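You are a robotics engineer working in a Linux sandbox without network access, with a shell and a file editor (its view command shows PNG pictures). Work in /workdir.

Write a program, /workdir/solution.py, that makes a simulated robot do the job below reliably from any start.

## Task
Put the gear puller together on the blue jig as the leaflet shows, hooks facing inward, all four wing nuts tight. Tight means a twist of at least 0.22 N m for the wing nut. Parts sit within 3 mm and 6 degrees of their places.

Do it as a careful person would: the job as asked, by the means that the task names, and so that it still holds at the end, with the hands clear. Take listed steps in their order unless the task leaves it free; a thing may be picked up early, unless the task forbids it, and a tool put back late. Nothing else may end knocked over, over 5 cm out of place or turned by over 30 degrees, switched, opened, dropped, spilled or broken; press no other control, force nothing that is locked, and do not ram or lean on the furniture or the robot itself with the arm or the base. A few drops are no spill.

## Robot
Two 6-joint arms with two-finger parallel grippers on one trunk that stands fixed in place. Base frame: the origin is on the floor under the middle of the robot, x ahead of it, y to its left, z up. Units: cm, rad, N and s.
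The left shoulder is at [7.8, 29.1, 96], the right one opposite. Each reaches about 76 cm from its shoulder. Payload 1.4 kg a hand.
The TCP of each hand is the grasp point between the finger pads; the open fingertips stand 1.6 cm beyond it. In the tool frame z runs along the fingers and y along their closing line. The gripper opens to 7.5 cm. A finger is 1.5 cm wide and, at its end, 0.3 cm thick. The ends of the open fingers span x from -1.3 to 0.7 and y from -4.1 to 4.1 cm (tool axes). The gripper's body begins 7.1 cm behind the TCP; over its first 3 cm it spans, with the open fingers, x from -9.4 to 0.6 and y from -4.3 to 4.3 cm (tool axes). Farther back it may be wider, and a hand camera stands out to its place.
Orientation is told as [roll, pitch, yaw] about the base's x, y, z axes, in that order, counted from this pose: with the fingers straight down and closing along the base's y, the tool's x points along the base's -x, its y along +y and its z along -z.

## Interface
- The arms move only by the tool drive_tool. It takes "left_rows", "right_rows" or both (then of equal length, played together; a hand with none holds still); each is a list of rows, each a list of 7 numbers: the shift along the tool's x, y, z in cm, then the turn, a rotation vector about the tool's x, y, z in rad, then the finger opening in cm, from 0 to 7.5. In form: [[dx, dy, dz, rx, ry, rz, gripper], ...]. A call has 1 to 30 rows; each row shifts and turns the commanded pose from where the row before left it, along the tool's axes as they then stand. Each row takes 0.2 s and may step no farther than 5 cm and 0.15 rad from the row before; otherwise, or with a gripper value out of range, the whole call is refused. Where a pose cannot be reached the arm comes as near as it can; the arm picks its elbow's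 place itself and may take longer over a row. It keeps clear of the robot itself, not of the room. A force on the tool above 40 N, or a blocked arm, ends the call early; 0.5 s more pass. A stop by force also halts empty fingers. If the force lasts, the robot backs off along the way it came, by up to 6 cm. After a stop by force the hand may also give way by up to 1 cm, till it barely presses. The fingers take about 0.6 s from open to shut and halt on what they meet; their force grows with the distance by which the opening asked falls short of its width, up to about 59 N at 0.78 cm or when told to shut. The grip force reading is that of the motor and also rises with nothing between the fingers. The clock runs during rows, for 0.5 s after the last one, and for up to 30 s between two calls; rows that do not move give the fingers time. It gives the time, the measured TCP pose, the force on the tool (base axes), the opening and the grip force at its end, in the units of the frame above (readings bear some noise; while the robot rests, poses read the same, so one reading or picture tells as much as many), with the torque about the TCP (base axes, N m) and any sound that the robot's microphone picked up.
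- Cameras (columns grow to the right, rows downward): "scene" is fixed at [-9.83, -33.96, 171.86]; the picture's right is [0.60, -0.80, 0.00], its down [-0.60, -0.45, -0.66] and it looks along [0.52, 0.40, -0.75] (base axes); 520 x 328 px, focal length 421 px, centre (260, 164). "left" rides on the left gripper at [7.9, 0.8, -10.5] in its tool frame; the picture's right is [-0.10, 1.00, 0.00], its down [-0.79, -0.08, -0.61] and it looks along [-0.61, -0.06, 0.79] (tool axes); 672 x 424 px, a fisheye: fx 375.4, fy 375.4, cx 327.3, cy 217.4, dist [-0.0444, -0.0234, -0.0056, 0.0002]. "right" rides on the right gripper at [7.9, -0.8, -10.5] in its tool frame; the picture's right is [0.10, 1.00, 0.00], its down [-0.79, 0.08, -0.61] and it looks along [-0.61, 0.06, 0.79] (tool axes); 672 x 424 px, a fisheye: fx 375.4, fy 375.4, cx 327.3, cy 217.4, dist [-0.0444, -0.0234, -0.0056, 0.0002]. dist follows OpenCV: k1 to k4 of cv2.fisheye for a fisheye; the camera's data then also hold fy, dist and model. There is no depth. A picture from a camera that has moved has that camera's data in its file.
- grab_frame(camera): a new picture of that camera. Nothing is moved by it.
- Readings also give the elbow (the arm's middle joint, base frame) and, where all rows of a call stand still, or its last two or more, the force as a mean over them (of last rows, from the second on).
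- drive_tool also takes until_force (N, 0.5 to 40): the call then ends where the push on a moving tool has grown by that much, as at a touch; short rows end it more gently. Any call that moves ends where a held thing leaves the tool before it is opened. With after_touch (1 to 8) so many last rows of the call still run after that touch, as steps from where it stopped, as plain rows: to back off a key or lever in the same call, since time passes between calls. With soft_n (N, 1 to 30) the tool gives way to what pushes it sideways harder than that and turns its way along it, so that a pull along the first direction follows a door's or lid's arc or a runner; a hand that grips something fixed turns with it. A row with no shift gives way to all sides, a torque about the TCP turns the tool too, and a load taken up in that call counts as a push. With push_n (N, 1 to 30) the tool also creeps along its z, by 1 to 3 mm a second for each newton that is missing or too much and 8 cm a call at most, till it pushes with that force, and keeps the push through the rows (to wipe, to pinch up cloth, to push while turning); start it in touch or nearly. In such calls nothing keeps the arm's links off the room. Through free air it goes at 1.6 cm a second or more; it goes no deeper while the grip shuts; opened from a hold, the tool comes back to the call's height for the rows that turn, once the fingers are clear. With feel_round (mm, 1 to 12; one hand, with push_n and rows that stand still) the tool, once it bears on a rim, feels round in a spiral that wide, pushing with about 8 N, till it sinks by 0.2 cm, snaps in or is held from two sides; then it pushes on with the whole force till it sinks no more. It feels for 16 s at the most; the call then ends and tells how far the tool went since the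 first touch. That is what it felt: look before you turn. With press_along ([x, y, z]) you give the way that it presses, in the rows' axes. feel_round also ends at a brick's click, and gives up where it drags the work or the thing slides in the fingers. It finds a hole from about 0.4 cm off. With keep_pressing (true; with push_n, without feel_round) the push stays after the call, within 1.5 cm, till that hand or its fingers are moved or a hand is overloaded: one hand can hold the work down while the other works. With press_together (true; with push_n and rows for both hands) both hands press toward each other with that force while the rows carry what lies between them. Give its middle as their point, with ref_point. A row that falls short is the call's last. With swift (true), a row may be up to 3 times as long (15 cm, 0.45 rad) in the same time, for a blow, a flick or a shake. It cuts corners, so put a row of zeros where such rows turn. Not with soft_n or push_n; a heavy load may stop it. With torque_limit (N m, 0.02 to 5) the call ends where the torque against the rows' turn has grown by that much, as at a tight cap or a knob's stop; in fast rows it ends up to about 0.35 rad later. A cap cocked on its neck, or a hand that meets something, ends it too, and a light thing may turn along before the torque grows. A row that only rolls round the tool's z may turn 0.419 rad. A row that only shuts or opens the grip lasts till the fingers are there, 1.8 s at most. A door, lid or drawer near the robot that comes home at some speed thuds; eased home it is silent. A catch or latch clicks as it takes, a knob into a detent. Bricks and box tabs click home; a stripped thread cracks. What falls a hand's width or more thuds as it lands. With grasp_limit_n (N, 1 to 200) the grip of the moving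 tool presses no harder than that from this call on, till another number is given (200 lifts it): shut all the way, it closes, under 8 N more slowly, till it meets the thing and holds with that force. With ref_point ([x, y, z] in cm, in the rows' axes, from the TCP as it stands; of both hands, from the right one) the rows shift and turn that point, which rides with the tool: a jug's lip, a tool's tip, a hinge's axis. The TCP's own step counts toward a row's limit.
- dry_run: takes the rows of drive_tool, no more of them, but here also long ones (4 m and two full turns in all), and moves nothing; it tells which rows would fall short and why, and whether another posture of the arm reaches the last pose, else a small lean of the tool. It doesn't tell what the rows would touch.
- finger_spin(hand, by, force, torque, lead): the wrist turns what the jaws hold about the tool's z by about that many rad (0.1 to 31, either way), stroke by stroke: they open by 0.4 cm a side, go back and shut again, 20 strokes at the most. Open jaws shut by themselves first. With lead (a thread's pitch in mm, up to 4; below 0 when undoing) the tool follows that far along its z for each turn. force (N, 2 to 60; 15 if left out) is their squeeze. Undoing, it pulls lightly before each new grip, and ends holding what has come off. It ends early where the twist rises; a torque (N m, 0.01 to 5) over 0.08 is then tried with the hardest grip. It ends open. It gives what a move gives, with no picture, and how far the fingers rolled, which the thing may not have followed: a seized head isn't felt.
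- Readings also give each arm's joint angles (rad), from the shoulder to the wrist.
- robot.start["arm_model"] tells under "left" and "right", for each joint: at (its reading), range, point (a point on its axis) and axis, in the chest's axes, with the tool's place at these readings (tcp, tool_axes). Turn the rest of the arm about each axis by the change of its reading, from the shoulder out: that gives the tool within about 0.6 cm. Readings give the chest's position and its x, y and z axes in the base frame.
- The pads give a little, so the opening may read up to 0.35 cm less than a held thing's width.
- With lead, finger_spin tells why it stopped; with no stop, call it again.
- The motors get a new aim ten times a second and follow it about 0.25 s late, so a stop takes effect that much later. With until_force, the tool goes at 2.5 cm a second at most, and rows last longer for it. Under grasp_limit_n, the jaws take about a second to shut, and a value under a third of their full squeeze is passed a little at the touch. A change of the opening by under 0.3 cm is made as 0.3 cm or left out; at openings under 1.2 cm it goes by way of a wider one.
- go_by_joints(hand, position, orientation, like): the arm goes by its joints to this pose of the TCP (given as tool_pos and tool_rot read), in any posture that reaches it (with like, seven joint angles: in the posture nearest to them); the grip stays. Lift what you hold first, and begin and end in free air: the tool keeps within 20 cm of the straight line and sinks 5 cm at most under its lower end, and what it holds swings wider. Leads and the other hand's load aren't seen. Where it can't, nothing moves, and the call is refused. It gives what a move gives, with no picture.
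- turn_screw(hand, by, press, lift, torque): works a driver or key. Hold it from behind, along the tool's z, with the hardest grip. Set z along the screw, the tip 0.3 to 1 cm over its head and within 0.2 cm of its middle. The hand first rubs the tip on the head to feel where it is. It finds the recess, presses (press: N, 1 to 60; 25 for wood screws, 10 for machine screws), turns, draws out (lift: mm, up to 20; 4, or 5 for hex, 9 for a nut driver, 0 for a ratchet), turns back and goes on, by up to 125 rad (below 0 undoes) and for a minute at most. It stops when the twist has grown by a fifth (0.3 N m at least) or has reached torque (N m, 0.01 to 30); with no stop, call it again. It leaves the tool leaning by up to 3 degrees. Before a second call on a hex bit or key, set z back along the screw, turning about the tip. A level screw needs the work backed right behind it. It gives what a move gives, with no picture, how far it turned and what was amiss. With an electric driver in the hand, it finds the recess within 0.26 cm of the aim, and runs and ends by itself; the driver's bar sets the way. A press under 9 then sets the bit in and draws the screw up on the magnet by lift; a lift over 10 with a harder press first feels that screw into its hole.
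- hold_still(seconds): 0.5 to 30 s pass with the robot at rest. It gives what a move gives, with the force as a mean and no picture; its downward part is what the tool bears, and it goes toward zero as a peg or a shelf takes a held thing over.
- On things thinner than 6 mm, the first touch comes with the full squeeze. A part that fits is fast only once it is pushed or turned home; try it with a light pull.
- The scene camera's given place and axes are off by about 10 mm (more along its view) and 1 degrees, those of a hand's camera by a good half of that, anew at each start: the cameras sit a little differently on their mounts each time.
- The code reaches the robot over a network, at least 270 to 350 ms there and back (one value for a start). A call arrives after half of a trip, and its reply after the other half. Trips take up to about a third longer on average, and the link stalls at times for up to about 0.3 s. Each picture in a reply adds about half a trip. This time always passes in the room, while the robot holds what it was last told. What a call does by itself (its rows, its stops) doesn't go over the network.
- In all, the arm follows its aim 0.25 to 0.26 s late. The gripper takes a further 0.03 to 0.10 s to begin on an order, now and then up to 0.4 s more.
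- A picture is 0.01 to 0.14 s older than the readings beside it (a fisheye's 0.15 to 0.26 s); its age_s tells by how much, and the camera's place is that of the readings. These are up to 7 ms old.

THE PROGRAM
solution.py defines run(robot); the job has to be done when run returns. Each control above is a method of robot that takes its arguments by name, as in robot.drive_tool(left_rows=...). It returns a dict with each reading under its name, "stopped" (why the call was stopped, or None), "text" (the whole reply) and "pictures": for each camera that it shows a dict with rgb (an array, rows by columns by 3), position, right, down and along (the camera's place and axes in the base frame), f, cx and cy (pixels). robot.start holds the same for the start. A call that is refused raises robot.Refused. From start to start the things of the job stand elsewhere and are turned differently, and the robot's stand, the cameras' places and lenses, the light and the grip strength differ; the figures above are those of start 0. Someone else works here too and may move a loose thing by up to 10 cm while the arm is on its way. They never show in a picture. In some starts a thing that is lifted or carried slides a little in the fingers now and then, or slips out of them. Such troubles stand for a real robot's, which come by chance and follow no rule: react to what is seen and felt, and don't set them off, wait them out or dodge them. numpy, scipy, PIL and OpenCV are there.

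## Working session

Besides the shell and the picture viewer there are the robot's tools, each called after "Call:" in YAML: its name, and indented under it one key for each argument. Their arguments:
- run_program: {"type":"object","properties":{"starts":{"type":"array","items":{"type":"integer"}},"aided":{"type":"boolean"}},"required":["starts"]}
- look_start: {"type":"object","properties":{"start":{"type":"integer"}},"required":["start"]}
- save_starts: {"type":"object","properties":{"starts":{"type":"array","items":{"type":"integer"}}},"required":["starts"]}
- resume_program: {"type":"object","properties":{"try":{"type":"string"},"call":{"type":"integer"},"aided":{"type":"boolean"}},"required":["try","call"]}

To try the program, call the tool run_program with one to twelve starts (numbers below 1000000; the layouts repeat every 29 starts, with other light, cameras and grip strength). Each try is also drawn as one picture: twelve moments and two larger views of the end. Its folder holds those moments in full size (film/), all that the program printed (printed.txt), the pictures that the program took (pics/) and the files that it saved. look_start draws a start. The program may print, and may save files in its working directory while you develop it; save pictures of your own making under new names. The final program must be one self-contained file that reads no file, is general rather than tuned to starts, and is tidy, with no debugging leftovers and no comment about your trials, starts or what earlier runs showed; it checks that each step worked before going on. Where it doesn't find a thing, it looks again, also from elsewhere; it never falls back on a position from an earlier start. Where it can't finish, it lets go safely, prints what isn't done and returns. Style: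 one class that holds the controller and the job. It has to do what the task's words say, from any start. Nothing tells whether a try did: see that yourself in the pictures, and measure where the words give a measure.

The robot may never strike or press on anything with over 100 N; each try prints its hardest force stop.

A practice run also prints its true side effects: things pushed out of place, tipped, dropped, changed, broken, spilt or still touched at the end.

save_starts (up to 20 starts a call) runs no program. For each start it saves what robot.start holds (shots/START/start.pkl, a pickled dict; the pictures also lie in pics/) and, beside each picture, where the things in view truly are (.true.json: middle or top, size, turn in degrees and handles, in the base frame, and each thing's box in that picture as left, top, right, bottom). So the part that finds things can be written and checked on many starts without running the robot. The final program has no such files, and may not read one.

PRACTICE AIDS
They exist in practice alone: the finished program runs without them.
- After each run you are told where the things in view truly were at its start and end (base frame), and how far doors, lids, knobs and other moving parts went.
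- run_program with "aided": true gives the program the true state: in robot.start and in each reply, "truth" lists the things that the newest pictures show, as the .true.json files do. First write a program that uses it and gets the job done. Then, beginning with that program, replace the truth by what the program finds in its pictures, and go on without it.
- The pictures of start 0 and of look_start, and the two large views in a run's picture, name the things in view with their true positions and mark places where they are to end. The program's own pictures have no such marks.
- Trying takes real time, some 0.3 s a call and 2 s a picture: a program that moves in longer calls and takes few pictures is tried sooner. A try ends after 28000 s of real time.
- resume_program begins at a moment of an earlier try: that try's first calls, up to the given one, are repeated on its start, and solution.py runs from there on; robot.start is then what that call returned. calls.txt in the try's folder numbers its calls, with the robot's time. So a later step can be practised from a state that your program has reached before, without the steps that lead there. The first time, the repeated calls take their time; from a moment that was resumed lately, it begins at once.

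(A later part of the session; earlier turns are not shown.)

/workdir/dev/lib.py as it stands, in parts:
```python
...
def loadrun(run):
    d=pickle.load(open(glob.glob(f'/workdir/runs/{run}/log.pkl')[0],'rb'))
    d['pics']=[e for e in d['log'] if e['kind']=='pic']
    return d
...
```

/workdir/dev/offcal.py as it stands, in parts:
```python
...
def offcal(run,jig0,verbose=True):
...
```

```bash
cd /workdir; cat src/a_geom.py src/b_shapes.py
```

```text
"""Assembles the gear puller on its jig.  Lengths are in cm, angles in rad."""
from types import SimpleNamespace as Item

import cv2
import numpy as np
from scipy import ndimage
from scipy.spatial.transform import Rotation

X, Y, Z = np.eye(3)


# ---------------------------------------------------------------- frames

def turn(vector):
    """Rotation matrix of a rotation vector."""
    return cv2.Rodrigues(np.asarray(vector, float))[0]


def rotvec(matrix):
    return Rotation.from_matrix(matrix).as_rotvec()


def frame(place=(0, 0, 0), axes=np.eye(3)):
    pose = np.eye(4)
    pose[:3, :3], pose[:3, 3] = axes, place
    return pose


def level(x, y, z, yaw=0.0):
    return frame((x, y, z), turn(Z * yaw))


def inverse(pose):
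    return frame(-pose[:3, :3].T @ pose[:3, 3], pose[:3, :3].T)


def carry(pose, points):
    return np.asarray(points, float) @ pose[:3, :3].T + pose[:3, 3]


def nudge(step):
    return frame(step[:3], turn(step[3:]))


def gap(start, end):
    """Shift and turn that lead from one pose to another, in the first one's axes."""
    relative = inverse(start) @ end
    return np.r_[relative[:3, 3], rotvec(relative[:3, :3])]


def heading(pose):
    return np.arctan2(pose[1, 0], pose[0, 0])


def wrap(angle, period=2 * np.pi):
    return (angle + period / 2) % period - period / 2


def unit(vectors):
    return vectors / (np.linalg.norm(vectors, axis=-1, keepdims=True) + 1e-12)


# ---------------------------------------------------------------- solids

def ring(radius, x=0.0, y=0.0, corners=28, start=0.0):
    angles = start + np.arange(corners) * 2 * np.pi / corners
    return np.c_[x + radius * np.cos(angles), y + radius * np.sin(angles)]


def hexagon(across_flats, x=0.0, y=0.0):
    """A hexagon with two of its flats facing along x."""
    return ring(across_flats / np.sqrt(3), x, y, 6, np.pi / 6)


def rounded(length, width, radius=0.0, x=0.0, y=0.0):
    """A rectangle with round corners."""
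    points = []
    for k, (sx, sy) in enumerate([(1, 1), (-1, 1), (-1, -1), (1, -1)]):
        for a in (k + np.linspace(0, 1, 7 if radius else 1)) * np.pi / 2:
            point = (x + sx * (length / 2 - radius) + radius * np.cos(a),
                     y + sy * (width / 2 - radius) + radius * np.sin(a))
            if not points or np.hypot(*np.subtract(point, points[-1])) > 1e-6:
                points.append(point)
    return np.array(points[:-1] if np.allclose(points[0], points[-1]) else points)


def prism(outline, low, high, holes=(), pose=np.eye(4), step=0.2, foot=True):
    """An extruded outline: points along its edges, each with the two faces that meet there."""
    edges = []
    for loop, outward in [(outline, 1)] + [(hole, -1) for hole in holes]:
        loop = np.asarray(loop, float)
        ahead = np.roll(loop, -1, 0)
        sense = np.sign(np.sum(loop[:, 0] * ahead[:, 1] - loop[:, 1] * ahead[:, 0]))
        along = np.c_[ahead - loop, np.zeros(len(loop))]
        walls = unit(np.cross(along, Z)) * sense * outward
        for corner, side, wall, before in zip(loop, along, walls, np.roll(walls, 1, 0)):
            edges.append((np.r_[corner, high], side, wall, Z, True))
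            edges.append((np.r_[corner, low], side, wall, -Z, foot))
            edges.append((np.r_[corner, low], Z * (high - low), wall, before, wall @ before < 0.75))
    rows = []
    for start, side, one, other, sharp in edges:
        length = np.linalg.norm(side)
        count = max(1, round(length / step))
        for t in (np.arange(count) + 0.5) / count:
            rows.append(np.r_[carry(pose, start + t * side), pose[:3, :3] @ side / length,
                              pose[:3, :3] @ one, pose[:3, :3] @ other, sharp, length / count])
    corner, far = np.min(outline, 0), np.max(outline, 0)
    inside = np.zeros(np.ceil((far - corner)[::-1] * 25).astype(int) + 1, np.uint8)
    cv2.fillPoly(inside, [np.round((np.asarray(loop) - corner) * 25).astype(np.int32) for loop in [outline, *holes]], 1)
    inside = cv2.erode(inside, np.ones((3, 3), np.uint8), borderValue=0)
    return Item(edges=np.array(rows), into=inverse(pose), inside=inside.astype(bool),
                low=np.r_[corner, low + 0.03], high=np.r_[far, high - 0.03])


def solid(*prisms):
    edges = np.vstack([part.edges for part in prisms])
    return Item(prisms=prisms, points=edges[:, :3], along=edges[:, 3:6], one=edges[:, 6:9], other=edges[:, 9:12],
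                sharp=edges[:, 12] > 0, length=edges[:, 13], radius=np.linalg.norm(edges[:, :3], axis=1).max())


def hidden(points, eye, things):
    """Which points lie behind or inside one of the things, given as (solid, pose)."""
    covered = np.zeros(len(points), bool)
    for shape, pose in things:
        for part in shape.prisms:
            into = part.into @ inverse(pose)
            start = carry(into, points)
            way = carry(into, eye) - start
            way[np.abs(way) < 1e-9] = 1e-9
            a, b = (part.low - start) / way, (part.high - start) / way
            enter, leave = np.maximum(np.minimum(a, b).max(1), 0), np.minimum(np.maximum(a, b).min(1), 1)
            k = np.flatnonzero((enter < leave) & ~covered)
            if len(k):
                t = enter[k, None] + (leave - enter)[k, None] * np.linspace(0.02, 0.98, 8)
                cell = np.round((start[k, None, :2] + t[..., None] * way[k, None, :2] - part.low[:2]) * 25).astype(int)
                covered[k] = part.inside[cell[..., 1], cell[..., 0]].any(1)
    return covered


# ---------------------------------------------------------------- pictures

def project(lens, points):
    """Pixels of points given in the camera's axes."""
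    x, y, z = np.moveaxis(points, -1, 0)
    r = np.hypot(x, y) + 1e-9
    if lens.dist is None:
        scale = lens.f / np.maximum(z, 1e-3)
    else:
        angle = np.minimum(np.arctan2(r, z), 1.35)
        scale = lens.f * angle * np.polyval(np.r_[lens.dist[::-1], 1], angle ** 2) / r
    return np.stack([lens.cx + scale * x, lens.cy + scale * y], -1)


def rays(lens, pixels):
    """Unit directions, in the camera's axes, of pixels."""
    flat = (np.asarray(pixels, float) - (lens.cx, lens.cy)) / lens.f
    if lens.dist is None:
        return unit(np.concatenate([flat, np.ones_like(flat[..., :1])], -1))
    r = np.linalg.norm(flat, axis=-1, keepdims=True) + 1e-9
    angles = np.linspace(0, 1.35, 400)
    angle = np.interp(r, angles * np.polyval(np.r_[lens.dist[::-1], 1], angles ** 2), angles)
    return np.concatenate([flat / r * np.sin(angle), np.cos(angle)], -1)


def pixels_of(view, points):
    return project(view.lens, carry(inverse(view.pose), points))


def ground(view, pixels, height):
    """Where the rays of pixels meet a level plane."""
    way = rays(view.lens, pixels) @ view.pose[:3, :3].T
    return view.pose[:3, 3] + way * ((height - view.pose[2, 3]) / np.minimum(way[..., 2:], -1e-3))


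def sample(image, pixels, mode=cv2.INTER_LINEAR):
    """Values of an image at any array of pixels; zero outside it."""
    flat = pixels.reshape(-1, 2).astype(np.float32)
    padded = np.zeros((-(-max(len(flat), 1) // 1024) * 1024, 2), np.float32)
    padded[:len(flat)] = flat
    values = cv2.remap(image, padded.reshape(-1, 1024, 2), None, mode)
    return values.reshape(-1, *image.shape[2:])[:len(flat)].reshape(pixels.shape[:-1] + image.shape[2:])


def make_view(picture, pose):
    """A picture with its lens, its pose and the layers that edges are sought in."""
    lens = Item(f=picture['f'], cx=picture['cx'], cy=picture['cy'],
                dist=np.array(picture['dist']) if 'dist' in picture else None)
    rgb = cv2.GaussianBlur(picture['rgb'].astype(np.float32), (0, 0), 0.7)
    red, green, blue = np.moveaxis(rgb, -1, 0)
    grey = rgb.mean(2)
    layers = np.dstack([grey, cv2.GaussianBlur(red - blue, (0, 0), 0.6), cv2.GaussianBlur(green - (red + blue) / 2, (0, 0), 0.6)])
    usable = np.zeros(grey.shape, np.uint8)
    usable[4:-4, 4:-4] = 1
    if lens.dist is not None:
        rows, columns = np.indices(grey.shape)
        usable[np.hypot(columns - lens.cx, rows - lens.cy) > 0.93 * lens.f] = 0
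    return Item(lens=lens, pose=pose, rgb=rgb, layers=layers, usable=usable)


def outline(view, things, others=()):
    """The visible edge points of things: places, directions and lengths in the base frame."""
    eye = view.pose[:3, 3]
    points, along, length, owner = [], [], [], []
    for number, (shape, pose) in enumerate(things):
        sight = carry(inverse(pose), eye) - shape.points
        one, other = np.sum(sight * shape.one, 1) > 0, np.sum(sight * shape.other, 1) > 0
        k = np.flatnonzero((one != other) | (one & shape.sharp))
        points.append(carry(pose, shape.points[k]))
        along.append(shape.along[k] @ pose[:3, :3].T)
        length.append(shape.length[k])
        owner.append(np.c_[np.full(len(k), number), k])
    points, along, length, owner = map(np.concatenate, (points, along, length, owner))
    k = np.flatnonzero(sample(view.usable, pixels_of(view, points), cv2.INTER_NEAREST))
    k = k[~hidden(points[k], eye, [*things, *others])]
    return Item(points=points[k], along=along[k], length=length[k], owner=owner[k])


def across(view, points, along):
    """Pixels of edge points, the normals there, and how many pixels a cm of edge covers."""
    at = pixels_of(view, points)
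    tangent = (pixels_of(view, points + 0.01 * along) - at) * 100
    scale = np.linalg.norm(tangent, axis=-1)
    return at, np.stack([tangent[..., 1], -tangent[..., 0]], -1) / (scale[..., None] + 1e-9), scale


def contrast(view, at, normals, offsets):
    """Edge strength, from 0 to 1, at offsets along the normals."""
    places = at[..., None, :] + normals[..., None, :] * offsets[:, None]
    ahead, behind = (sample(view.layers, places + side * normals[..., None, :]) for side in (0.8, -0.8))
    change = np.linalg.norm(ahead - behind, axis=-1)
    return change / (change + 5 + 0.05 * (ahead[..., 0] + behind[..., 0])), change


def settle(view, things, pivot, spread, others=(), reaches=(6, 4, 3, 2.5, 2.5)):
    """Moves things together about a pivot frame till their edges lie on those of the picture.

    spread tells how far the start may be off along and about the pivot's axes.  Returns the
    motion (base frame), the share of the edges that the picture confirms, and their length in pixels.
    """
    motion, spread = np.eye(4), np.maximum(spread, 1e-6)
    back = inverse(pivot)
    for number, reach in enumerate(reaches):
        if number % 2 == 0:
            seen = outline(view, [(shape, motion @ pose) for shape, pose in things], others)
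            rest, rest_along = carry(inverse(motion), seen.points), seen.along @ motion[:3, :3]
        if len(rest) < 8:
            return Item(motion=motion, match=0.0, amount=0.0)
        points = carry(motion, rest)
        at, normals, scale = across(view, points, rest_along @ motion[:3, :3].T)
        offsets = np.arange(-reach - 0.5, reach + 0.6, 0.5)
        strength, change = contrast(view, at, normals, offsets)
        peaks = (change[:, 1:-1] >= change[:, :-2]) & (change[:, 1:-1] > change[:, 2:])
        merit = peaks * strength[:, 1:-1] * np.exp(-0.5 * (offsets[1:-1] / reach) ** 2)
        k, best = np.arange(len(at)), merit.argmax(1) + 1
        before, top, after = change[k, best - 1], change[k, best], change[k, best + 1]
        found = offsets[best] + 0.25 * np.clip((before - after) / np.minimum(before - 2 * top + after, -1e-6), -1, 1)
        span = seen.length * scale
        trust = (merit.max(1) > 0) * strength[k, best] ** 2
        moved = motion @ pivot
        local = carry(inverse(moved), points)
        slope = np.stack([np.sum((pixels_of(view, carry(moved @ nudge(step), local)) - at) * normals, 1) * 1e3
                          for step in np.eye(6) * 1e-3], 1) * spread
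        prior, step = gap(pivot, moved) / spread, np.zeros(6)
        for width in (reach, 0.5 * reach, 0.3 * reach):
            weight = trust * np.minimum(span, 6) / 4 / (1 + ((found - slope @ step) / width) ** 2) ** 2
            step = np.linalg.solve((slope.T * weight) @ slope + np.eye(6), (slope.T * weight) @ found - prior)
        motion = moved @ nudge(step * spread) @ back
    miss = found - slope @ step
    confirmed = (merit.max(1) > 0) * np.clip(strength[k, best] * 2.5 - 0.4, 0, 1) * np.exp(-0.5 * (miss / 1.0) ** 2)
    doubt = np.linalg.inv((slope.T * weight) @ slope + np.eye(6)) * np.outer(spread, spread)
    return Item(motion=motion, match=float(confirmed @ span / span.sum()), amount=float(span.sum()), doubt=doubt,
                seen=seen, miss=miss, weight=weight, at=at, normals=normals, found=found, confirmed=confirmed, span=span)


def slide(view, things, reach, others=(), count=1):
    """The shifts of the things across the line of sight, up to reach pixels, that suit the picture best."""
    seen = outline(view, things, others)
    if len(seen.points) < 8:
        return []
    keep = np.unique(np.linspace(0, len(seen.points) - 1, 220).astype(int))
    points = seen.points[keep]
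    at, normals, scale = across(view, points, seen.along[keep])
    span = np.minimum(seen.length[keep] * scale, 6)
    middle = points.mean(0)
    sight = middle - view.pose[:3, 3]
    sideways = unit(np.cross(sight, view.pose[:3, 1]))
    ways = np.array([sideways, unit(np.cross(sight, sideways))]) * np.linalg.norm(sight) / view.lens.f
    flow = np.stack([pixels_of(view, points + way) - at for way in ways])
    steps = np.arange(-reach, reach + 0.1, 1.5)
    grid = np.stack(np.meshgrid(steps, steps, indexing='ij'), -1)
    strength = contrast(view, at + np.einsum('abk,knc->abnc', grid, flow), normals, np.zeros(1))[0][..., 0]
    score = strength @ span / span.sum()
    tops = np.argwhere(score == ndimage.maximum_filter(score, 5))
    tops = tops[np.argsort(-score[tuple(tops.T)])[:count]]
    return [(score[a, b], frame(grid[a, b] @ ways)) for a, b in tops]


# ---------------------------------------------------------------- the things of the job

TABLE = 74.0
PLATE = 75.0
POCKETS = {('yoke', 1): (4.0, 6.0), ('yoke', -1): (-4.0, 6.0), ('jaw', 1): (7.8, 0.12), ('jaw', -1): (-7.8, 0.12)}


def bulk(part):
    """A prism that only hides things."""
    part.edges = part.edges[:0]
    return part


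def jig_shape():
    """The jig, from the middle of its plate's top: y runs from the hooks' end to the yoke's."""
    parts = [prism(rounded(21.17, 28.95, 0.8), -0.9, 0, step=0.6)]
    for x, y in POCKETS.values():
        parts += [prism(ring(1.405, x, y), 0, 1.17, [hexagon(1.74, x, y)], step=0.25), bulk(prism(ring(1.2, x, y), 0, 0.55))]
    for side in (1, -1):
        parts.append(prism(rounded(3.98, 1.6, 0, 8 * side, -10), 0, 1.76, step=0.3))
        for k in (1, -1):
            parts.append(prism(ring(0.29, 8 * side + 1.4 * k, -10, 10), 1.76, 2.53))
            parts.append(prism(ring(0.41, 9.39 * side, 13.3 * k, 12), 0, 0.1, foot=False))
    return solid(*parts, *[prism(rounded(1.99, 1.19, 0, 0, y), 0, 1.65, step=0.3) for y in (10, -4)])
```

```bash
cd /workdir; cat src/c_arm.py src/d_ctl.py src/e_cal.py
```

```text
# ---------------------------------------------------------------- the arms

DOWN = np.diag([-1.0, 1.0, -1.0])
JOINTS = [0, 1, 3, 4, 5, 6]
HOME = np.array([0, 0, 1, 1, 1, 0]) * np.pi / 2
FRICTION = np.array([4, 24, 18, 21, 15, 17]) * 1e-3     # by how much a joint trails its aim
PLAY = np.array([2.7, 1, 0, 1, 2, 0]) * 1e-3            # by how much a link trails its motor
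STIFFNESS = np.array([80, 80, 80, 10, 10, 10.0])        # N m per rad
DOUBT = np.r_[[0.04] * 6, [0.5] * 3, [0.01] * 3, [0.2] * 3, [0.01] * 3]   # joint zeros, camera mount, arm's foot


def picture_pose(picture):
    u, _, v = np.linalg.svd(np.array([picture['right'], picture['down'], picture['along']]).T)
    return frame(picture['position'], u @ v)


def tool_frame(place, angles):
    return frame(place, Rotation.from_euler('xyz', angles).as_matrix() @ DOWN)


def adjoint(pose):
    """Carries a small shift and turn from a frame's own axes into those that it is given in."""
    axes = pose[:3, :3]
    return np.block([[axes, np.cross(pose[:3, 3], axes.T).T], [np.zeros((3, 3)), axes]])


def make_arm(name, start):
    """An arm's links as they stand with the upper arm up and the fingers down."""
    model = start['arm_model'][name]
    chest = np.round(start['chest position'], 1)
    pose, points, axes = np.eye(4), [], []
    for joint, home in zip(JOINTS, HOME):
        point, axis = np.array(model['point'][joint]) + chest, unit(np.array(model['axis'][joint]))
        points.append(carry(pose, point))
        axes.append(pose[:3, :3] @ axis)
        pose = pose @ frame(point) @ frame(axes=turn(axis * (home - model['at'][joint]))) @ frame(-point)
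    points, tcp = np.array(points), carry(pose, np.array(model['tcp']) + chest)
    wrist = np.array([points[3, 0], points[0, 1], points[4, 2]])
    steps = np.diff([points[0], points[1], points[2], points[3], wrist, tcp], axis=0) * (1, 0, 1)
    tool = tool_frame(start[name + '_tool_pos'], start[name + '_tool_rot'])
    return Item(name=name, foot=points[0], steps=steps, signs=np.round(np.sum(axes * np.array([Z, Y, Y, Y, X, Z]), 1)),
                limits=np.array(model['range'])[JOINTS], mount=inverse(tool) @ picture_pose(start['pictures'][name]),
                error=np.zeros(18), aim=None, grip=7.5, sag=np.zeros(6), load=np.zeros(6), held=None)


def forward(arm, joints, true=True):
    """The tool's pose at joint readings, truly or as the robot reckons it; with the joints' places and axes."""
    pose = frame(arm.foot) @ nudge(arm.error[12:] * true)
    angles = (joints + arm.error[:6] * true - HOME) * arm.signs
    points, axes = [], []
    for axis, angle, sign, step in zip((Z, Y, Y, Y, X, Z), angles, arm.signs, [*arm.steps[:4], np.zeros(3), arm.steps[4]]):
        points.append(pose[:3, 3])
        axes.append(pose[:3, :3] @ axis * sign)
        spin = turn(axis * angle)
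        pose = pose @ frame(spin @ step, spin)
    return pose @ frame(axes=DOWN), np.array(points), np.array(axes)


def tool_at(arm, joints):
    return forward(arm, joints)[0]


def jacobian(arm, joints, point=None):
    """How a point on the tool moves and the tool turns with each joint, in the base's axes."""
    pose, points, axes = forward(arm, joints)
    return np.vstack([np.cross(axes, (pose[:3, 3] if point is None else point) - points).T, axes.T])


def solve(arm, pose, margin=0.07):
    """The joint readings that put the tool truly at a pose, or None where it is out of reach."""
    local = inverse(frame(arm.foot) @ nudge(arm.error[12:])) @ pose @ frame(axes=DOWN)
    wrist = carry(local, -arm.steps[4])
    yaw = np.arctan2(wrist[1], wrist[0])
    hand = turn(-Z * yaw) @ local[:3, :3]
    pitch, lean, roll = np.arctan2(hand[0, 2], hand[2, 2]), -np.arcsin(np.clip(hand[1, 2], -1, 1)), np.arctan2(hand[1, 0], hand[1, 1])
    reach = np.array([np.hypot(*wrist[:2]), 0, wrist[2]]) - turn(Y * pitch) @ arm.steps[3] - arm.steps[0]
    upper, lower, far = np.linalg.norm([arm.steps[1], arm.steps[2], reach], axis=1)
    bend = (far ** 2 - upper ** 2 - lower ** 2) / (2 * upper * lower)
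    if abs(bend) >= 1:
        return None
    bend = np.arccos(bend)
    slopes = [np.arctan2(v[0], v[2]) for v in (arm.steps[1], arm.steps[2], reach)]
    shoulder = slopes[2] - np.arctan2(lower * np.sin(bend), upper + lower * np.cos(bend)) - slopes[0]
    elbow = bend - slopes[1] + slopes[0]
    joints = np.array([yaw, shoulder, elbow, pitch - shoulder - elbow, lean, roll]) * arm.signs + HOME - arm.error[:6]
    inside = np.all(joints > arm.limits[:, 0] + margin) and np.all(joints < arm.limits[:, 1] - margin)
    return joints if inside and bend > 0.14 + margin else None


def hand_pose(place, yaw, tilt=0.0, lean=0.0):
    """A tool pose: tilt swings the fingers forward about their closing line, lean swings them to the left."""
    return frame(place, turn(Z * yaw) @ turn(X * lean) @ turn(-Y * tilt) @ DOWN)


class Failed(Exception):
    """A step of the job can't be done."""


class Assembler:
    """The controller and the job."""

    def __init__(self, robot):
        self.robot, self.now = robot, robot.start
        self.arms = [make_arm(name, robot.start) for name in ('left', 'right')]
        self.jig = Item(kind='jig', shape=jig_shape(), pose=None)
        self.sightings = []

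    # ------------------------------------------------------------ moving

    def joints(self, arm):
        """The joint readings, made finer with the reading of the tool's place."""
        coarse = np.array(self.now[arm.name + '_joint angles'])[JOINTS]
        slope = jacobian(arm, coarse)[:3]
        off = self.now[arm.name + '_tool_pos'] - forward(arm, coarse, False)[0][:3, 3]
        return coarse + slope.T @ np.linalg.solve(slope @ slope.T + 1200 * np.eye(3), off)

    def stance(self, arm):
        """The joint readings less the play in the gears."""
        joints = self.joints(arm)
        return joints - PLAY * np.clip((arm.aim - joints) / (0.6 * FRICTION), -1, 1)

    def tool(self, arm):
        return tool_at(arm, self.stance(arm))

    def opening(self, arm):
        return self.now[arm.name + '_opening']

    def anchor(self, arm):
        """Makes the commanded pose known by commanding the present one."""
        joints = np.array(self.now[arm.name + '_joint angles'])[JOINTS]
        pose = forward(arm, joints, False)[0]
        angles = Rotation.from_matrix(pose[:3, :3] @ DOWN).as_euler('xyz')
        self.now = self.robot.go_by_joints(hand=arm.name, position=pose[:3, 3].tolist(), orientation=angles.tolist(),
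                                           like=np.insert(joints, 2, 0).tolist())
        arm.aim = joints

    def rows(self, arm, aims, grips):
        """Rows that lead through joint aims, split where a step is too long, and the aim after each."""
        rows, passed = [], []
        aim, pose = arm.aim, forward(arm, arm.aim, False)[0]
        for goal, grip in zip(aims, grips):
            count = 1
            while True:
                stops = [aim + (goal - aim) * k / count for k in range(1, count + 1)]
                poses = [pose] + [forward(arm, stop, False)[0] for stop in stops]
                steps = np.array([gap(a, b) for a, b in zip(poses, poses[1:])])
                size = max(np.linalg.norm(steps[:, :3], axis=1).max() / 4.9, np.linalg.norm(steps[:, 3:], axis=1).max() / 0.147)
                if size <= 1:
                    break
                count = max(count + 1, int(count * size))
            rows += [[*step.tolist(), float(grip)] for step in steps]
            passed += stops
            aim, pose = goal, poses[-1]
        return rows, passed

    def drive(self, arm, aims, grips=None, **options):
        """Plays joint aims, a row or more for each.  Returns False where the robot stopped short."""
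        aims = np.clip(aims, arm.limits[:, 0] + 0.01, arm.limits[:, 1] - 0.01)
        rows, passed = self.rows(arm, aims, np.broadcast_to(arm.grip if grips is None else grips, len(aims)))
        for first in range(0, len(rows), 30):
            self.now = self.robot.drive_tool(**{arm.name + '_rows': rows[first:first + 30]}, **options)
            arm.aim, arm.grip = passed[first:first + 30][-1], rows[first:first + 30][-1][6]
            if self.now['stopped'] or any('out of reach' in key for key in self.now):
                self.anchor(arm)
                return False
        return True

    def lead(self, arm, stops):
        """Aims that pull the joints through stops against their friction and sag."""
        before = np.vstack([self.joints(arm), stops[:-1]])
        return np.array(stops) + arm.sag + arm.load + FRICTION * np.clip((stops - before) / 0.004, -1, 1)

    def go(self, arm, stops, rest=1, **options):
        aims = self.lead(arm, np.array(stops))
        return self.drive(arm, [*aims, *[aims[-1]] * rest], **options)

    # ------------------------------------------------------------ seeing

    def camera(self, arm, joints):
        return tool_at(arm, joints) @ arm.mount @ nudge(arm.error[6:12])

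    def look(self, arm):
        picture = self.robot.grab_frame(camera=arm.name)['pictures'][arm.name]
        joints = self.stance(arm)
        view = make_view(picture, self.camera(arm, joints))
        view.arm, view.joints, view.opening = arm, joints, self.opening(arm)
        return view

    # ------------------------------------------------------------ calibrating

    def calibrate(self, move_jig):
        """Fits the joints' zeros, the cameras' mounts and the arms' feet to all sightings of the jig."""
        scale = np.r_[DOUBT, DOUBT, np.array([5, 5, 0.5]) * (1 if move_jig else 1e-6)]
        for _ in range(3):
            normal, pull = np.eye(39), -np.r_[self.arms[0].error, self.arms[1].error, 0, 0, 0] / scale
            for sighting in self.sightings:
                arm = sighting.arm
                first = 18 * (arm is self.arms[1])
                mount = arm.mount @ nudge(arm.error[6:12])
                slope = np.zeros((6, 39))
                if sighting.joints is None:
                    miss = gap(np.eye(4), sighting.camera @ inverse(mount))
                else:
                    tool = tool_at(arm, sighting.joints)
                    miss = gap(tool, self.jig.pose @ sighting.camera @ inverse(mount))
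                    slope[:, first:first + 6] = np.kron(np.eye(2), tool[:3, :3].T) @ jacobian(arm, sighting.joints)
                    slope[:, first + 12:first + 18] = adjoint(inverse(tool) @ frame(arm.foot))
                    slope[:, 36:] = -adjoint(inverse(tool) @ self.jig.pose)[:, [0, 1, 5]]
                slope[:, first + 6:first + 12] = adjoint(mount)
                slope *= scale
                weight = np.linalg.inv(sighting.doubt)
                weight /= 1 + miss @ weight @ miss / 40
                normal += slope.T @ weight @ slope
                pull += slope.T @ weight @ miss
            step = np.linalg.solve(normal, pull) * scale
            self.arms[0].error += step[:18]
            self.arms[1].error += step[18:36]
            self.jig.pose = self.jig.pose @ level(step[36], step[37], 0, step[38])
```

```bash
cd /workdir; cat dev/hooks.py dev/lib.py dev/show.py dev/offcal.py dev/e2.py dev/build.sh dev/ba.py
```

```text
import pickle, time
np.set_printoptions(precision=2, suppress=True, linewidth=200)
class Spy:
    def __init__(s, robot):
        s.r=robot; s.start=robot.start; s.Refused=robot.Refused; s.log=[]; s.n=0; s.job=None; s.last=robot.start
    def __getattr__(s, name):
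        f=getattr(s.r,name)
        def call(**k):
            r=f(**k); s.n+=1; s.last=r
            if r.get('stopped') or any('out of reach' in key for key in r): print('!!',s.n,name,r.get('stopped'),[r[t] for t in r if 'out of reach' in t])
            snd=[l for l in r['text'].split('\n') if 'sound' in l or 'hear' in l or 'micro' in l]
            if snd: print('!! sound',s.n,snd)
            return r
        return call
class Dev(Assembler):
    def __init__(s, robot):
        spy=Spy(robot); super().__init__(spy); s.log=[]; s.t0=time.time()
    def look(s, arm, *a, **k):
        v=super().look(arm,*a,**k); r=s.robot.last; pic=dict(r['pictures'][arm.name])
        pic['rgb']=cv2.imencode('.png',pic['rgb'])[1]
        v.n=s.robot.n
        s.log.append(dict(kind='pic',n=s.robot.n,h=arm.name,pic=pic,truth=r.get('truth'),t=s.now['time_s'],q=v.joints,aim=arm.aim.copy(),op=v.opening,pose=v.pose.copy(),error=arm.error.copy()))
        return v
    def drive(s, arm, aims, *a, **k):
        q0=s.joints(arm); ok=super().drive(arm,aims,*a,**k)
        s.log.append(dict(kind='move',n=s.robot.n,h=arm.name,q0=q0,aim=arm.aim.copy(),q=s.joints(arm),t=s.now['time_s'],F=s.now[arm.name+'_ft_force'],M=s.now[arm.name+'_moment'],op=s.opening(arm),ff=s.now[arm.name+'_finger_force']))
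        return ok
    def save(s):
        st={k:v for k,v in s.robot.start.items()}
        pickle.dump(dict(start=st,log=s.log),open('log.pkl','wb'))
import sys,glob,pickle,time
for f in sorted(glob.glob('/workdir/src/[a-y]_*.py')): _src=globals().get('_src','')+open(f).read()
open('/workdir/tmp/_all.py','w').write(_src); exec(compile(_src,'/workdir/tmp/_all.py','exec')); del _src
sys.path.insert(0,'/workdir/dev')
from mont import mont
np.set_printoptions(precision=3,suppress=True,linewidth=200)
def draw(view,things,others=(),s=2,img=None,col=(0,255,0)):
    im=cv2.resize(np.clip(view.raw[:,:,::-1] if hasattr(view,'raw') else view.rgb[:,:,::-1],0,255).astype(np.uint8),None,fx=s,fy=s,interpolation=cv2.INTER_CUBIC) if img is None else img
    if len(things):
      o=outline(view,things,others)
      for u in pixels_of(view,o.points): 
        x,y=np.round((u+0.5)*s-0.5).astype(int); im[y,x]=col
        if s>=3: im[y:y+2,x:x+2]=col
    return im
def crop(view,im,p,w,h,s):
    u=pixels_of(view,p); x=int(np.clip(u[0]-w/2,0,672-w));y=int(np.clip(u[1]-h/2,0,424-h))
    return cv2.rotate(im[y*s:(y+h)*s,x*s:(x+w)*s],cv2.ROTATE_180)
def loadrun(run):
    d=pickle.load(open(glob.glob(f'/workdir/runs/{run}/log.pkl')[0],'rb'))
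    d['pics']=[e for e in d['log'] if e['kind']=='pic']
    return d
def rgb(e): return cv2.imdecode(e['pic']['rgb'],1)
def viewof(e,pose=None):
    p=dict(e['pic']);p['rgb']=rgb(e); v=make_view(p,e['pose'] if pose is None else pose); v.raw=p['rgb']; v.opening=e['op']; v.joints=e['q']; return v
exec(open('/workdir/dev/lib.py').read())
d=loadrun(sys.argv[1]); L=d['pics']
idx=eval(sys.argv[2]); 
mont([cv2.rotate(rgb(L[i])[:,:,::-1],cv2.ROTATE_180) for i in idx],'/workdir/tmp/a.png',int(sys.argv[3]),float(sys.argv[4]),[f"{i} #{L[i]['n']} {L[i].get('tag','')}" for i in idx])
print(len(L))
exec(open('/workdir/dev/lib.py').read())
def gripmask(views):
    g=np.array([v.rgb.max(2) for v in views]); m=np.percentile(g,80,axis=0)<85
    lab,n=ndimage.label(m); m=lab==np.bincount(lab[m]).argmax()
    return cv2.dilate(m.astype(np.uint8),np.ones((9,9),np.uint8))
def offcal(run,jig0,verbose=True):
    d=loadrun(run); j=Assembler(Item(start=d['start'])); j.jig.pose=level(*jig0,75); A={a.name:a for a in j.arms}
    P=d['pics']
    for e in P: e['v']=viewof(e)
    for h in A:
        vs=[e['v'] for e in P if e['h']==h and e['op']>7.3 and e.get('tag')!='side']
        if len(vs)>4:
            m=gripmask(vs)
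            for v in vs: v.usable[m>0]=0
    for rnd in range(3):
        j.sightings=[] if rnd else j.sightings
        for e in P:
            if e['op']<7.3 or (rnd==0 and e.get('tag')!='jig'): continue
            a=A[e['h']]; v=e['v']; v.pose=j.camera(a,e['q']); tool=tool_at(a,e['q']); th=[(j.jig.shape,j.jig.pose)]
            if len(outline(v,th).points)<200: continue
            ms=[m for _,m in slide(v,th,42,count=3)] if rnd==0 else [np.eye(4)]; best=None
            for m in ms:
                f=settle(v,[(j.jig.shape,m@j.jig.pose)],m@tool,np.array([1,1,1,.05,.05,.05])*(1 if rnd==0 else 0.3),reaches=(10,8,6,4,3,2.5,2.5) if rnd==0 else (4,3,2.5,2.5)); f.T=f.motion@m@j.jig.pose
                if best is None or f.match>best.match: best=f
            e['match']=best.match
            if best.match>0.6:
                j.sightings.append(Item(arm=a,joints=e['q'],camera=inverse(best.T)@v.pose,doubt=best.doubt+np.diag(np.r_[[.06]*3,[.002]*3]**2)))
                e['cj']=inverse(best.T)@v.pose
                if rnd==0: j.calibrate(True)
        j.calibrate(True);j.calibrate(True)
    r=[]
    for e in P:
        a=A[e['h']];e['v'].pose=j.camera(a,e['q'])
        if 'cj' in e: r.append(gap(e['v'].pose,j.jig.pose@e['cj']))
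    if verbose: print(run,len(r),'rms',np.sqrt((np.array(r)**2).mean(0)),j.jig.pose[:2,3],heading(j.jig.pose))
    return j,P
def run(robot):
    j=Dev(robot); L,R=j.arms
    T=robot.start['truth']
    link=max([t['centre'] for t in T if t['name']=='puller link'],key=lambda c:c[1])
    jig=np.array([link[0]-6.3,link[1]+23.3,75.])
    rng=np.random.default_rng(1)
    for a in j.arms: j.anchor(a)
    def orbit(a,target,n,dist,zmin,jit=1.,yr=1.6):
        P=[]
        for it in range(6000):
            rad=np.arctan2(*(target[:2]-a.foot[:2])[::-1]); yw=rng.uniform(-yr,yr)
            H=hand_pose([0,0,0],rad+yw,rng.uniform(-0.5,0.6),rng.uniform(-0.25,0.25))
            v=H[:3,:3]@np.array([-0.38,0,0.925]); cam=target+np.r_[rng.uniform(-jit,jit,2),0]-v*rng.uniform(*dist)
            H[:3,3]=cam-H[:3,:3]@np.array([7.9,0,-10.5])
            if H[2,3]<zmin or cam[2]<zmin+3 or carry(H,[-9.4,0,-7])[2]<zmin or cam[0]<21 or H[0,3]<23: continue
            q=solve(a,H,0.12)
            if q is None: continue
            P.append((yw,q))
            if len(P)==n: break
        for yw,q in sorted(P,key=lambda t:t[0]):
            way=[j.joints(a)+(q-j.joints(a))*k/10 for k in range(11)]
            if min(tool_at(a,x)[2,3] for x in way)<zmin-0.5 or np.linalg.norm(tool_at(a,q)[:3,3]-j.tool(a)[:3,3])>10:
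                st=[solve(a,frame([0,0,5])@tool_at(a,x),0.03) for x in (way[0],way[5],q)]
                j.go(a,[x for x in st if x is not None]+[q],2)
            else: j.go(a,[q],2)
            j.look(a); j.log[-1]['tag']=tag
    park=np.array([-0.5,0.1,1.7,1.3,1.57,0])
    j.go(L,[park])
    tag='jig'; orbit(R,jig,10,(20,28),84,5)
    T=T+[t for t in j.robot.last['truth'] if t not in T]
    seen=[]
    for t in T:
        if t['name'] in('wing nut','link bolt') and t['centre'] not in seen and t['centre'][0]>29 and np.hypot(t['centre'][0]-6,t['centre'][1]+30)<52:
            seen.append(t['centre']); tag=t['name']; orbit(R,np.array(t['centre']),7,(14,18),80.5)
            for e in j.log[-14:]: e['at']=t
    for op in (7.5,5,2.5,0):
        j.go(R,[solve(R,hand_pose(jig+[-10,-6,10],0.5))],1,grips=op); j.drive(R,[R.aim]*3); j.look(R); j.log[-1]['tag']='fing'
    j.drive(R,[R.aim]*3,7.5)
    j.go(R,[park])
    tag='jig'; orbit(L,jig,10,(20,28),84,5)
    j.go(L,[solve(L,hand_pose([38,6,90],0))]); j.drive(L,[L.aim]*3,0)
    for p,yw,tl in (([38,-4,96],1.57,0.7),([30,-3,95],1.1,0.6),([38,-2,94],1.7,0.9),([44,-4,95],1.9,0.8)):
        q=solve(R,hand_pose(p,yw,tl))
        if q is not None: j.go(R,[q],2); j.look(R); j.log[-1].update(tag='side',ql=j.stance(L))
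    j.go(R,[park]); j.go(L,[park])
    # probe the body
    a=R
    for y in (-5,-52):
      for z in (76,80,84):
        for tl,yw in ((0,0),(-0.4,0),(0,1.2 if y>-30 else -1.2)):
            p0=forward(a,a.aim,False)[0]; rows=[]
            for x in [34]+list(range(32,14,-1)):
                p=hand_pose([x,y,z],yw,tl); rows.append([*gap(p0,p).tolist(),7.5]); p0=p
            t=robot.dry_run(right_rows=rows)['text']
            import re
            m=re.search(r'\(row (\d+): ([^;]*)',t)
            print(y,z,tl,yw,(34-int(m.group(1)),m.group(2)) if m else t[:80])
    j.save()
#!/bin/bash
# usage: build.sh [experiment.py]
cd /workdir
if [ -n "$1" ]; then cat src/[a-y]_*.py dev/hooks.py $1 > solution.py; else cat src/*.py > solution.py; fi
python3 -m py_compile solution.py && wc -l solution.py
exec(open('/workdir/dev/jigfit.py').read().split("if __name__")[0])
JIGS={0:(46.8,15.3),5:(46.9,-5.5),12:(41.8,30.3),22:(42,-4.2)}
def bundle(E,mk,G,keys,iters=6,prior=0.3,spread=np.array([2,2,2,.1,.1,.1]),lens=False,reaches=(4,3,2.5,2.5),minmatch=0.3,verbose=True):
    for it in range(iters):
        S=mk(G); dS=[]
        for k in keys:
            for d in (1e-3,-1e-3,1e-5):
                G2=dict(G);G2[k]+=d;S2=mk(G2)
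                if len(S2.points)==len(S.points) and np.abs(S2.points-S.points).max()<0.02: break
            else: print('count',k); S2=S
            dS.append((S2.points-S.points)/d)
        dS=np.array(dS); cams=sorted(set(e.get('cam',0) for e in E)); n=len(keys)+(3*len(cams) if lens else 0)
        H=np.zeros((n,n));g=np.zeros(n);ms=[]
        for e in E:
            v=e['v'];f=settle(v,[(S,e['T'])],e['T'],spread,e.get('others',()),reaches=reaches);e['T']=f.motion@e['T'];ms.append(f.match);e['match']=f.match
            if f.match<minmatch: continue
            k=f.seen.owner[:,1];P=S.points[k];at=pixels_of(v,carry(e['T'],P))
            Jp=np.stack([np.sum((pixels_of(v,carry(e['T']@nudge(st),P))-at)*f.normals,1)*1e4 for st in np.eye(6)*1e-4],1)*spread
            Jg=np.zeros((len(k),n))
            Jg[:,:len(keys)]=np.stack([np.sum((pixels_of(v,carry(e['T'],P+1e-3*d[k]))-at)*f.normals,1)*1e3 for d in dS],1)
            if lens:
                c=len(keys)+3*cams.index(e['cam']); Jg[:,c]=np.sum((at-(v.lens.cx,v.lens.cy))/v.lens.f*f.normals,1)*30; Jg[:,c+1:c+3]=f.normals*30
            w=f.weight; A=np.linalg.inv((Jp.T*w)@Jp+np.eye(6)); Bm=(Jg.T*w)@Jp
            H+=(Jg.T*w)@Jg-Bm@A@Bm.T; g+=(Jg.T*w)@f.miss-Bm@A@((Jp.T*w)@f.miss)
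        d=np.linalg.solve(H+np.eye(n)/prior**2,g)*1.3
        for k,x in zip(keys,d): G[k]+=x
        if lens:
            for e in E:
                c=len(keys)+3*cams.index(e['cam']); e['v'].lens.f+=30*d[c];e['v'].lens.cx+=30*d[c+1];e['v'].lens.cy+=30*d[c+2]
        if verbose or it==iters-1: print(it,np.mean(ms).round(3),{k:round(float(G[k]),3) for k in keys} if it==iters-1 else '')
    if lens:
        for c in cams: l=[e['v'].lens for e in E if e['cam']==c][0]; print(c,round(l.f,1),round(l.cx,1),round(l.cy,1))
if __name__=='__main__':
    G.update(hr=1.9,hb=2.1,r2=-4.2,by=-10.2,ph=0.8)
    jig=mkjig(G);E=[]
    for s in (5,0,12,22):
        for e in load('007',s):
            f=locate(e['v'],jig,level(*JIGS[s],75)); e['T']=f.T; e['cam']=(s,e['h']); e['s']=s
            if f.match>0.45: E.append(e)
    print(len(E))
    bundle(E,mkjig,G,[k for k in G if k not in('dp','W')],8,reaches=(5,4,3,2.5),lens=True)
    pickle.dump((G,[{k:e[k] for k in e if k not in('v','pic','truth')} for e in E]),open('/workdir/tmp/ba.pkl','wb'))
    jig=mkjig(G)
    mont([draw(E[i]['v'],[(jig,E[i]['T'])],s=3)[0:900,300:1700] for i in (0,44)],'/workdir/tmp/a.png',1,0.9)
```

```bash
cd /workdir; cat > tmp/t1.py <<'E'
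exec(open('/workdir/dev/offcal.py').read())
for run in ('008_start19','008_start4'):
    d=loadrun(run)
    T=d['start']['truth']
    for t in T: print(t)
    print([(i,e.get('tag')) for i,e in enumerate(d['pics'])])
E
python3 tmp/t1.py; ls runs runs/009_start13/pics | head -120; cat dev/truths.py
```

```text
{'name': 'puller yoke', 'centre': [28.4, 40.9, 76.1], 'size': [10.4, 20.0, 3.3], 'yaw': -59.0, 'tilt': 25, 'foot_top_z': [71.0, 81.3]}
{'name': 'puller jaw', 'centre': [30.2, 66.2, 75.5], 'size': [3.8, 17.5, 1.2], 'yaw': 173.0, 'tilt': 180, 'foot_top_z': [74.9, 76.1]}
{'name': 'puller jaw', 'centre': [54.2, 52.9, 75.5], 'size': [3.8, 17.5, 1.2], 'yaw': 176.0, 'tilt': 0, 'foot_top_z': [74.9, 76.1]}
{'name': 'link bolt', 'centre': [23.6, 17.5, 76.0], 'size': [1.7, 2.0, 4.0], 'yaw': -20.0, 'tilt': 0, 'foot_top_z': [74.0, 78.0]}
{'name': 'puller link', 'centre': [48.4, 6.7, 75.9], 'size': [9.4, 2.4, 0.5], 'yaw': 0.0, 'tilt': 0, 'foot_top_z': [75.7, 76.2]}
{'name': 'brass washer', 'centre': [32.8, 6.7, 75.8], 'size': [2.2, 2.2, 0.2], 'yaw': -90.0, 'tilt': 0, 'foot_top_z': [75.7, 75.9]}
{'name': 'link bolt', 'centre': [58.7, 37.8, 76.0], 'size': [1.7, 2.0, 4.0], 'yaw': 108.0, 'tilt': 0, 'foot_top_z': [74.0, 78.0]}
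{'name': 'puller link', 'centre': [48.4, 0.9, 75.9], 'size': [9.4, 2.4, 0.5], 'yaw': 0.0, 'tilt': 0, 'foot_top_z': [75.7, 76.2]}
{'name': 'brass washer', 'centre': [32.8, 0.9, 75.8], 'size': [2.2, 2.2, 0.2], 'yaw': -90.0, 'tilt': 0, 'foot_top_z': [75.7, 75.9]}
{'name': 'link bolt', 'centre': [29.3, -20.1, 76.0], 'size': [1.7, 2.0, 4.0], 'yaw': 79.0, 'tilt': 0, 'foot_top_z': [74.0, 78.0]}
{'name': 'puller link', 'centre': [48.4, -4.9, 75.9], 'size': [9.4, 2.4, 0.5], 'yaw': 0.0, 'tilt': 0, 'foot_top_z': [75.7, 76.2]}
{'name': 'brass washer', 'centre': [32.8, -4.9, 75.8], 'size': [2.2, 2.2, 0.2], 'yaw': -90.0, 'tilt': 0, 'foot_top_z': [75.7, 75.9]}
{'name': 'link bolt', 'centre': [59.5, -8.5, 76.0], 'size': [1.7, 2.0, 4.0], 'yaw': 56.0, 'tilt': 0, 'foot_top_z': [74.0, 78.0]}
{'name': 'puller link', 'centre': [48.4, -10.7, 75.9], 'size': [9.4, 2.4, 0.5], 'yaw': 0.0, 'tilt': 0, 'foot_top_z': [75.7, 76.2]}
{'name': 'brass washer', 'centre': [32.8, -10.7, 75.8], 'size': [2.2, 2.2, 0.2], 'yaw': -90.0, 'tilt': 0, 'foot_top_z': [75.7, 75.9]}
{'name': 'wing nut', 'centre': [26.8, -16.9, 74.7], 'size': [4.4, 1.9, 2.2], 'yaw': -172.0, 'tilt': 122, 'foot_top_z': [73.4, 76.1]}
[(0, 'jig'), (1, 'jig'), (2, 'jig'), (3, 'jig'), (4, 'jig'), (5, 'jig'), (6, 'jig'), (7, 'jig'), (8, 'jig'), (9, 'jig'), (10, 'fing'), (11, 'fing'), (12, 'fing'), (13, 'fing'), (14, 'puller yoke'), (15, 'puller yoke'), (16, 'puller yoke'), (17, 'puller yoke'), (18, 'puller yoke'), (19, 'puller yoke'), (20, 'puller yoke'), (21, 'puller yoke'), (22, 'puller yoke'), (23, 'puller jaw'), (24, 'puller jaw'), (25, 'puller jaw'), (26, 'puller jaw'), (27, 'puller jaw'), (28, 'puller jaw'), (29, 'puller jaw'), (30, 'puller jaw'), (31, 'puller jaw'), (32, 'puller jaw'), (33, 'puller jaw'), (34, 'puller jaw'), (35, 'puller jaw'),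 (36, 'puller jaw'), (37, 'puller jaw'), (38, 'puller jaw'), (39, 'puller jaw'), (40, 'puller jaw'), (41, 'puller link'), (42, 'puller link'), (43, 'puller link'), (44, 'puller link'), (45, 'puller link'), (46, 'brass washer'), (47, 'brass washer'), (48, 'brass washer'), (49, 'brass washer'), (50, 'brass washer'), (51, 'puller link'), (52, 'puller link'), (53, 'puller link'), (54, 'puller link'), (55, 'puller link'), (56, 'brass washer'), (57, 'brass washer'), (58, 'brass washer'), (59, 'brass washer'), (60, 'brass washer'), (61, 'side'), (62, 'side'), (63, 'side'), (64, 'side'), (65, 'side'), (66, 'side')]
{'name': 'puller yoke', 'centre': [58.6, 60.7, 76.6], 'size': [10.4, 20.0, 3.3], 'yaw': -161.0, 'tilt': 15, 'foot_top_z': [73.6, 79.5]}
{'name': 'puller jaw', 'centre': [36.3, 60.2, 75.5], 'size': [3.8, 17.5, 1.2], 'yaw': -172.0, 'tilt': 180, 'foot_top_z': [74.9, 76.1]}
{'name': 'puller jaw', 'centre': [47.2, 32.7, 75.6], 'size': [3.8, 17.5, 1.2], 'yaw': -48.0, 'tilt': 0, 'foot_top_z': [75.0, 76.2]}
{'name': 'link bolt', 'centre': [33.4, 12.5, 74.7], 'size': [1.7, 2.0, 4.0], 'yaw': 95.0, 'tilt': 97, 'foot_top_z': [73.2, 76.2]}
{'name': 'puller link', 'centre': [53.4, 1.7, 75.9], 'size': [9.4, 2.4, 0.5], 'yaw': 0.0, 'tilt': 0, 'foot_top_z': [75.7, 76.2]}
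{'name': 'brass washer', 'centre': [37.8, 1.7, 75.8], 'size': [2.2, 2.2, 0.2], 'yaw': -90.0, 'tilt': 0, 'foot_top_z': [75.7, 75.9]}
{'name': 'link bolt', 'centre': [66.7, -4.4, 76.0], 'size': [1.7, 2.0, 4.0], 'yaw': -93.0, 'tilt': 0, 'foot_top_z': [74.0, 78.0]}
{'name': 'puller link', 'centre': [53.4, -4.1, 75.9], 'size': [9.4, 2.4, 0.5], 'yaw': 0.0, 'tilt': 0, 'foot_top_z': [75.7, 76.2]}
{'name': 'brass washer', 'centre': [37.8, -4.1, 75.8], 'size': [2.2, 2.2, 0.2], 'yaw': -90.0, 'tilt': 0, 'foot_top_z': [75.7, 75.9]}
{'name': 'link bolt', 'centre': [27.1, 16.0, 76.0], 'size': [1.7, 2.0, 4.0], 'yaw': -36.0, 'tilt': 0, 'foot_top_z': [74.0, 78.0]}
{'name': 'puller link', 'centre': [53.4, -9.9, 75.9], 'size': [9.4, 2.4, 0.5], 'yaw': 0.0, 'tilt': 0, 'foot_top_z': [75.7, 76.2]}
{'name': 'brass washer', 'centre': [37.8, -9.9, 75.8], 'size': [2.2, 2.2, 0.2], 'yaw': -90.0, 'tilt': 0, 'foot_top_z': [75.7, 75.9]}
{'name': 'link bolt', 'centre': [64.7, -22.6, 76.0], 'size': [1.7, 2.0, 4.0], 'yaw': -176.0, 'tilt': 0, 'foot_top_z': [74.0, 78.0]}
{'name': 'puller link', 'centre': [53.4, -15.7, 75.9], 'size': [9.4, 2.4, 0.5], 'yaw': 0.0, 'tilt': 0, 'foot_top_z': [75.7, 76.2]}
{'name': 'brass washer', 'centre': [37.8, -15.7, 75.8], 'size': [2.2, 2.2, 0.2], 'yaw': -90.0, 'tilt': 0, 'foot_top_z': [75.7, 75.9]}
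{'name': 'wing nut', 'centre': [56.5, -28.3, 75.1], 'size': [4.4, 1.9, 2.2], 'yaw': -74.0, 'tilt': 0, 'foot_top_z': [74.0, 76.2]}
[(0, 'jig'), (1, 'jig'), (2, 'jig'), (3, 'jig'), (4, 'jig'), (5, 'jig'), (6, 'jig'), (7, 'jig'), (8, 'jig'), (9, 'jig'), (10, 'fing'), (11, 'fing'), (12, 'fing'), (13, 'fing'), (14, 'puller yoke'), (15, 'puller yoke'), (16, 'puller yoke'), (17, 'puller yoke'), (18, 'puller yoke'), (19, 'puller yoke'), (20, 'puller yoke'), (21, 'puller yoke'), (22, 'puller yoke'), (23, 'puller jaw'), (24, 'puller jaw'), (25, 'puller jaw'), (26, 'puller jaw'), (27, 'puller jaw'), (28, 'puller jaw'), (29, 'puller jaw'), (30, 'puller jaw'), (31, 'puller jaw'), (32, 'puller jaw'), (33, 'puller jaw'), (34, 'puller jaw'), (35, 'puller jaw'), (36, 'puller jaw'), (37, 'puller jaw'), (38, 'puller jaw'), (39, 'puller jaw'), (40, 'puller jaw'), (41, 'puller link'), (42, 'puller link'), (43, 'puller link'), (44, 'puller link'), (45, 'puller link'), (46, 'brass washer'), (47, 'brass washer'), (48, 'brass washer'), (49, 'brass washer'), (50, 'brass washer'), (51, 'side'), (52, 'side'), (53, 'side'), (54, 'side'), (55, 'side'), (56, 'side')]
runs:
003_start0
004_start0
005_start0
006_start0
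006_start1
007_start0
007_start12
007_start22
007_start5
008_start12
008_start19
008_start4
009_start13
009_start5

runs/009_start13/pics:
000_left.json
000_left.png
000_right.json
000_right.png
000_scene.json
000_scene.png
006_right.json
006_right.png
009_right.json
009_right.png
011_right.json
011_right.png
013_right.json
013_right.png
016_right.json
016_right.png
019_right.json
019_right.png
021_right.json
021_right.png
023_right.json
023_right.png
026_right.json
026_right.png
028_right.json
028_right.png
032_right.json
032_right.png
034_right.json
034_right.png
037_right.json
037_right.png
039_right.json
039_right.png
042_right.json
042_right.png
044_right.json
044_right.png
046_right.json
046_right.png
049_right.json
049_right.png
052_right.json
052_right.png
055_right.json
055_right.png
057_right.json
057_right.png
060_right.json
060_right.png
062_right.json
062_right.png
065_right.json
065_right.png
067_right.json
067_right.png
070_right.json
070_right.png
072_right.json
072_right.png
075_right.json
075_right.png
077_right.json
077_right.png
080_right.json
080_right.png
082_right.json
082_right.png
085_right.json
085_right.png
087_right.json
087_right.png
089_right.json
089_right.png
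092_right.json
092_right.png
094_right.json
094_right.png
097_right.json
097_right.png
099_right.json
099_right.png
103_right.json
103_right.png
106_right.json
106_right.png
110_right.json
110_right.png
113_right.json
113_right.png
119_left.json
119_left.png
121_left.json
121_left.png
123_left.json
123_left.png
125_left.json
125_left.png
128_left.json
128_left.png
130_left.json
130_left.png
132_left.json
import json,sys,pickle
for s in range(int(sys.argv[1]),int(sys.argv[2])):
    T={}
    for c in ['scene','left','right']:
        for t in json.load(open(f'shots/{s}/pics/000_{c}.true.json'))['things']:
            T[(t['name'],tuple(t['centre']))]=t
    d=pickle.load(open(f'shots/{s}/start.pkl','rb'))
    print('==',s,'chest',d['chest position'],d['chest axes'][0],'L',d['left_tool_pos'],'R',d['right_tool_pos'])
    names=sorted(set(k[0] for k in T))
    for n in names:
        ts=[t for k,t in T.items() if k[0]==n]
        if n in('puller link','brass washer'): ts=[ts[0],ts[-1]]
        print('  ',n,' '.join(f"({t['centre'][0]:.0f},{t['centre'][1]:.0f},{t['centre'][2]} y{t['yaw']:.0f}{' t%d'%t['tilt'] if t['tilt'] else ''})" for t in ts))
```

View /workdir/start0/pics/000_scene.png

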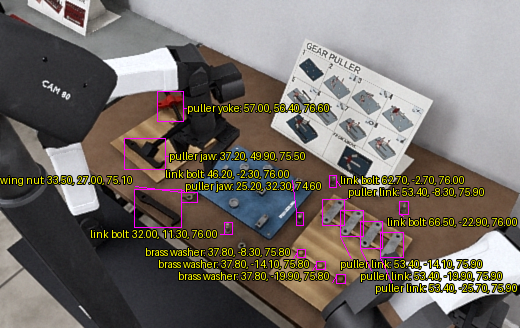

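```bash
cd /workdir; python3 dev/show.py 008_start4 "[14,16,18,20,22,23,26,29,33]" 3 1; cp tmp/a.png tmp/b.png; python3 dev/show.py 008_start4 "[10,11,12,13,51,52,53,54,56]" 3 1
```

```text
57
57
```

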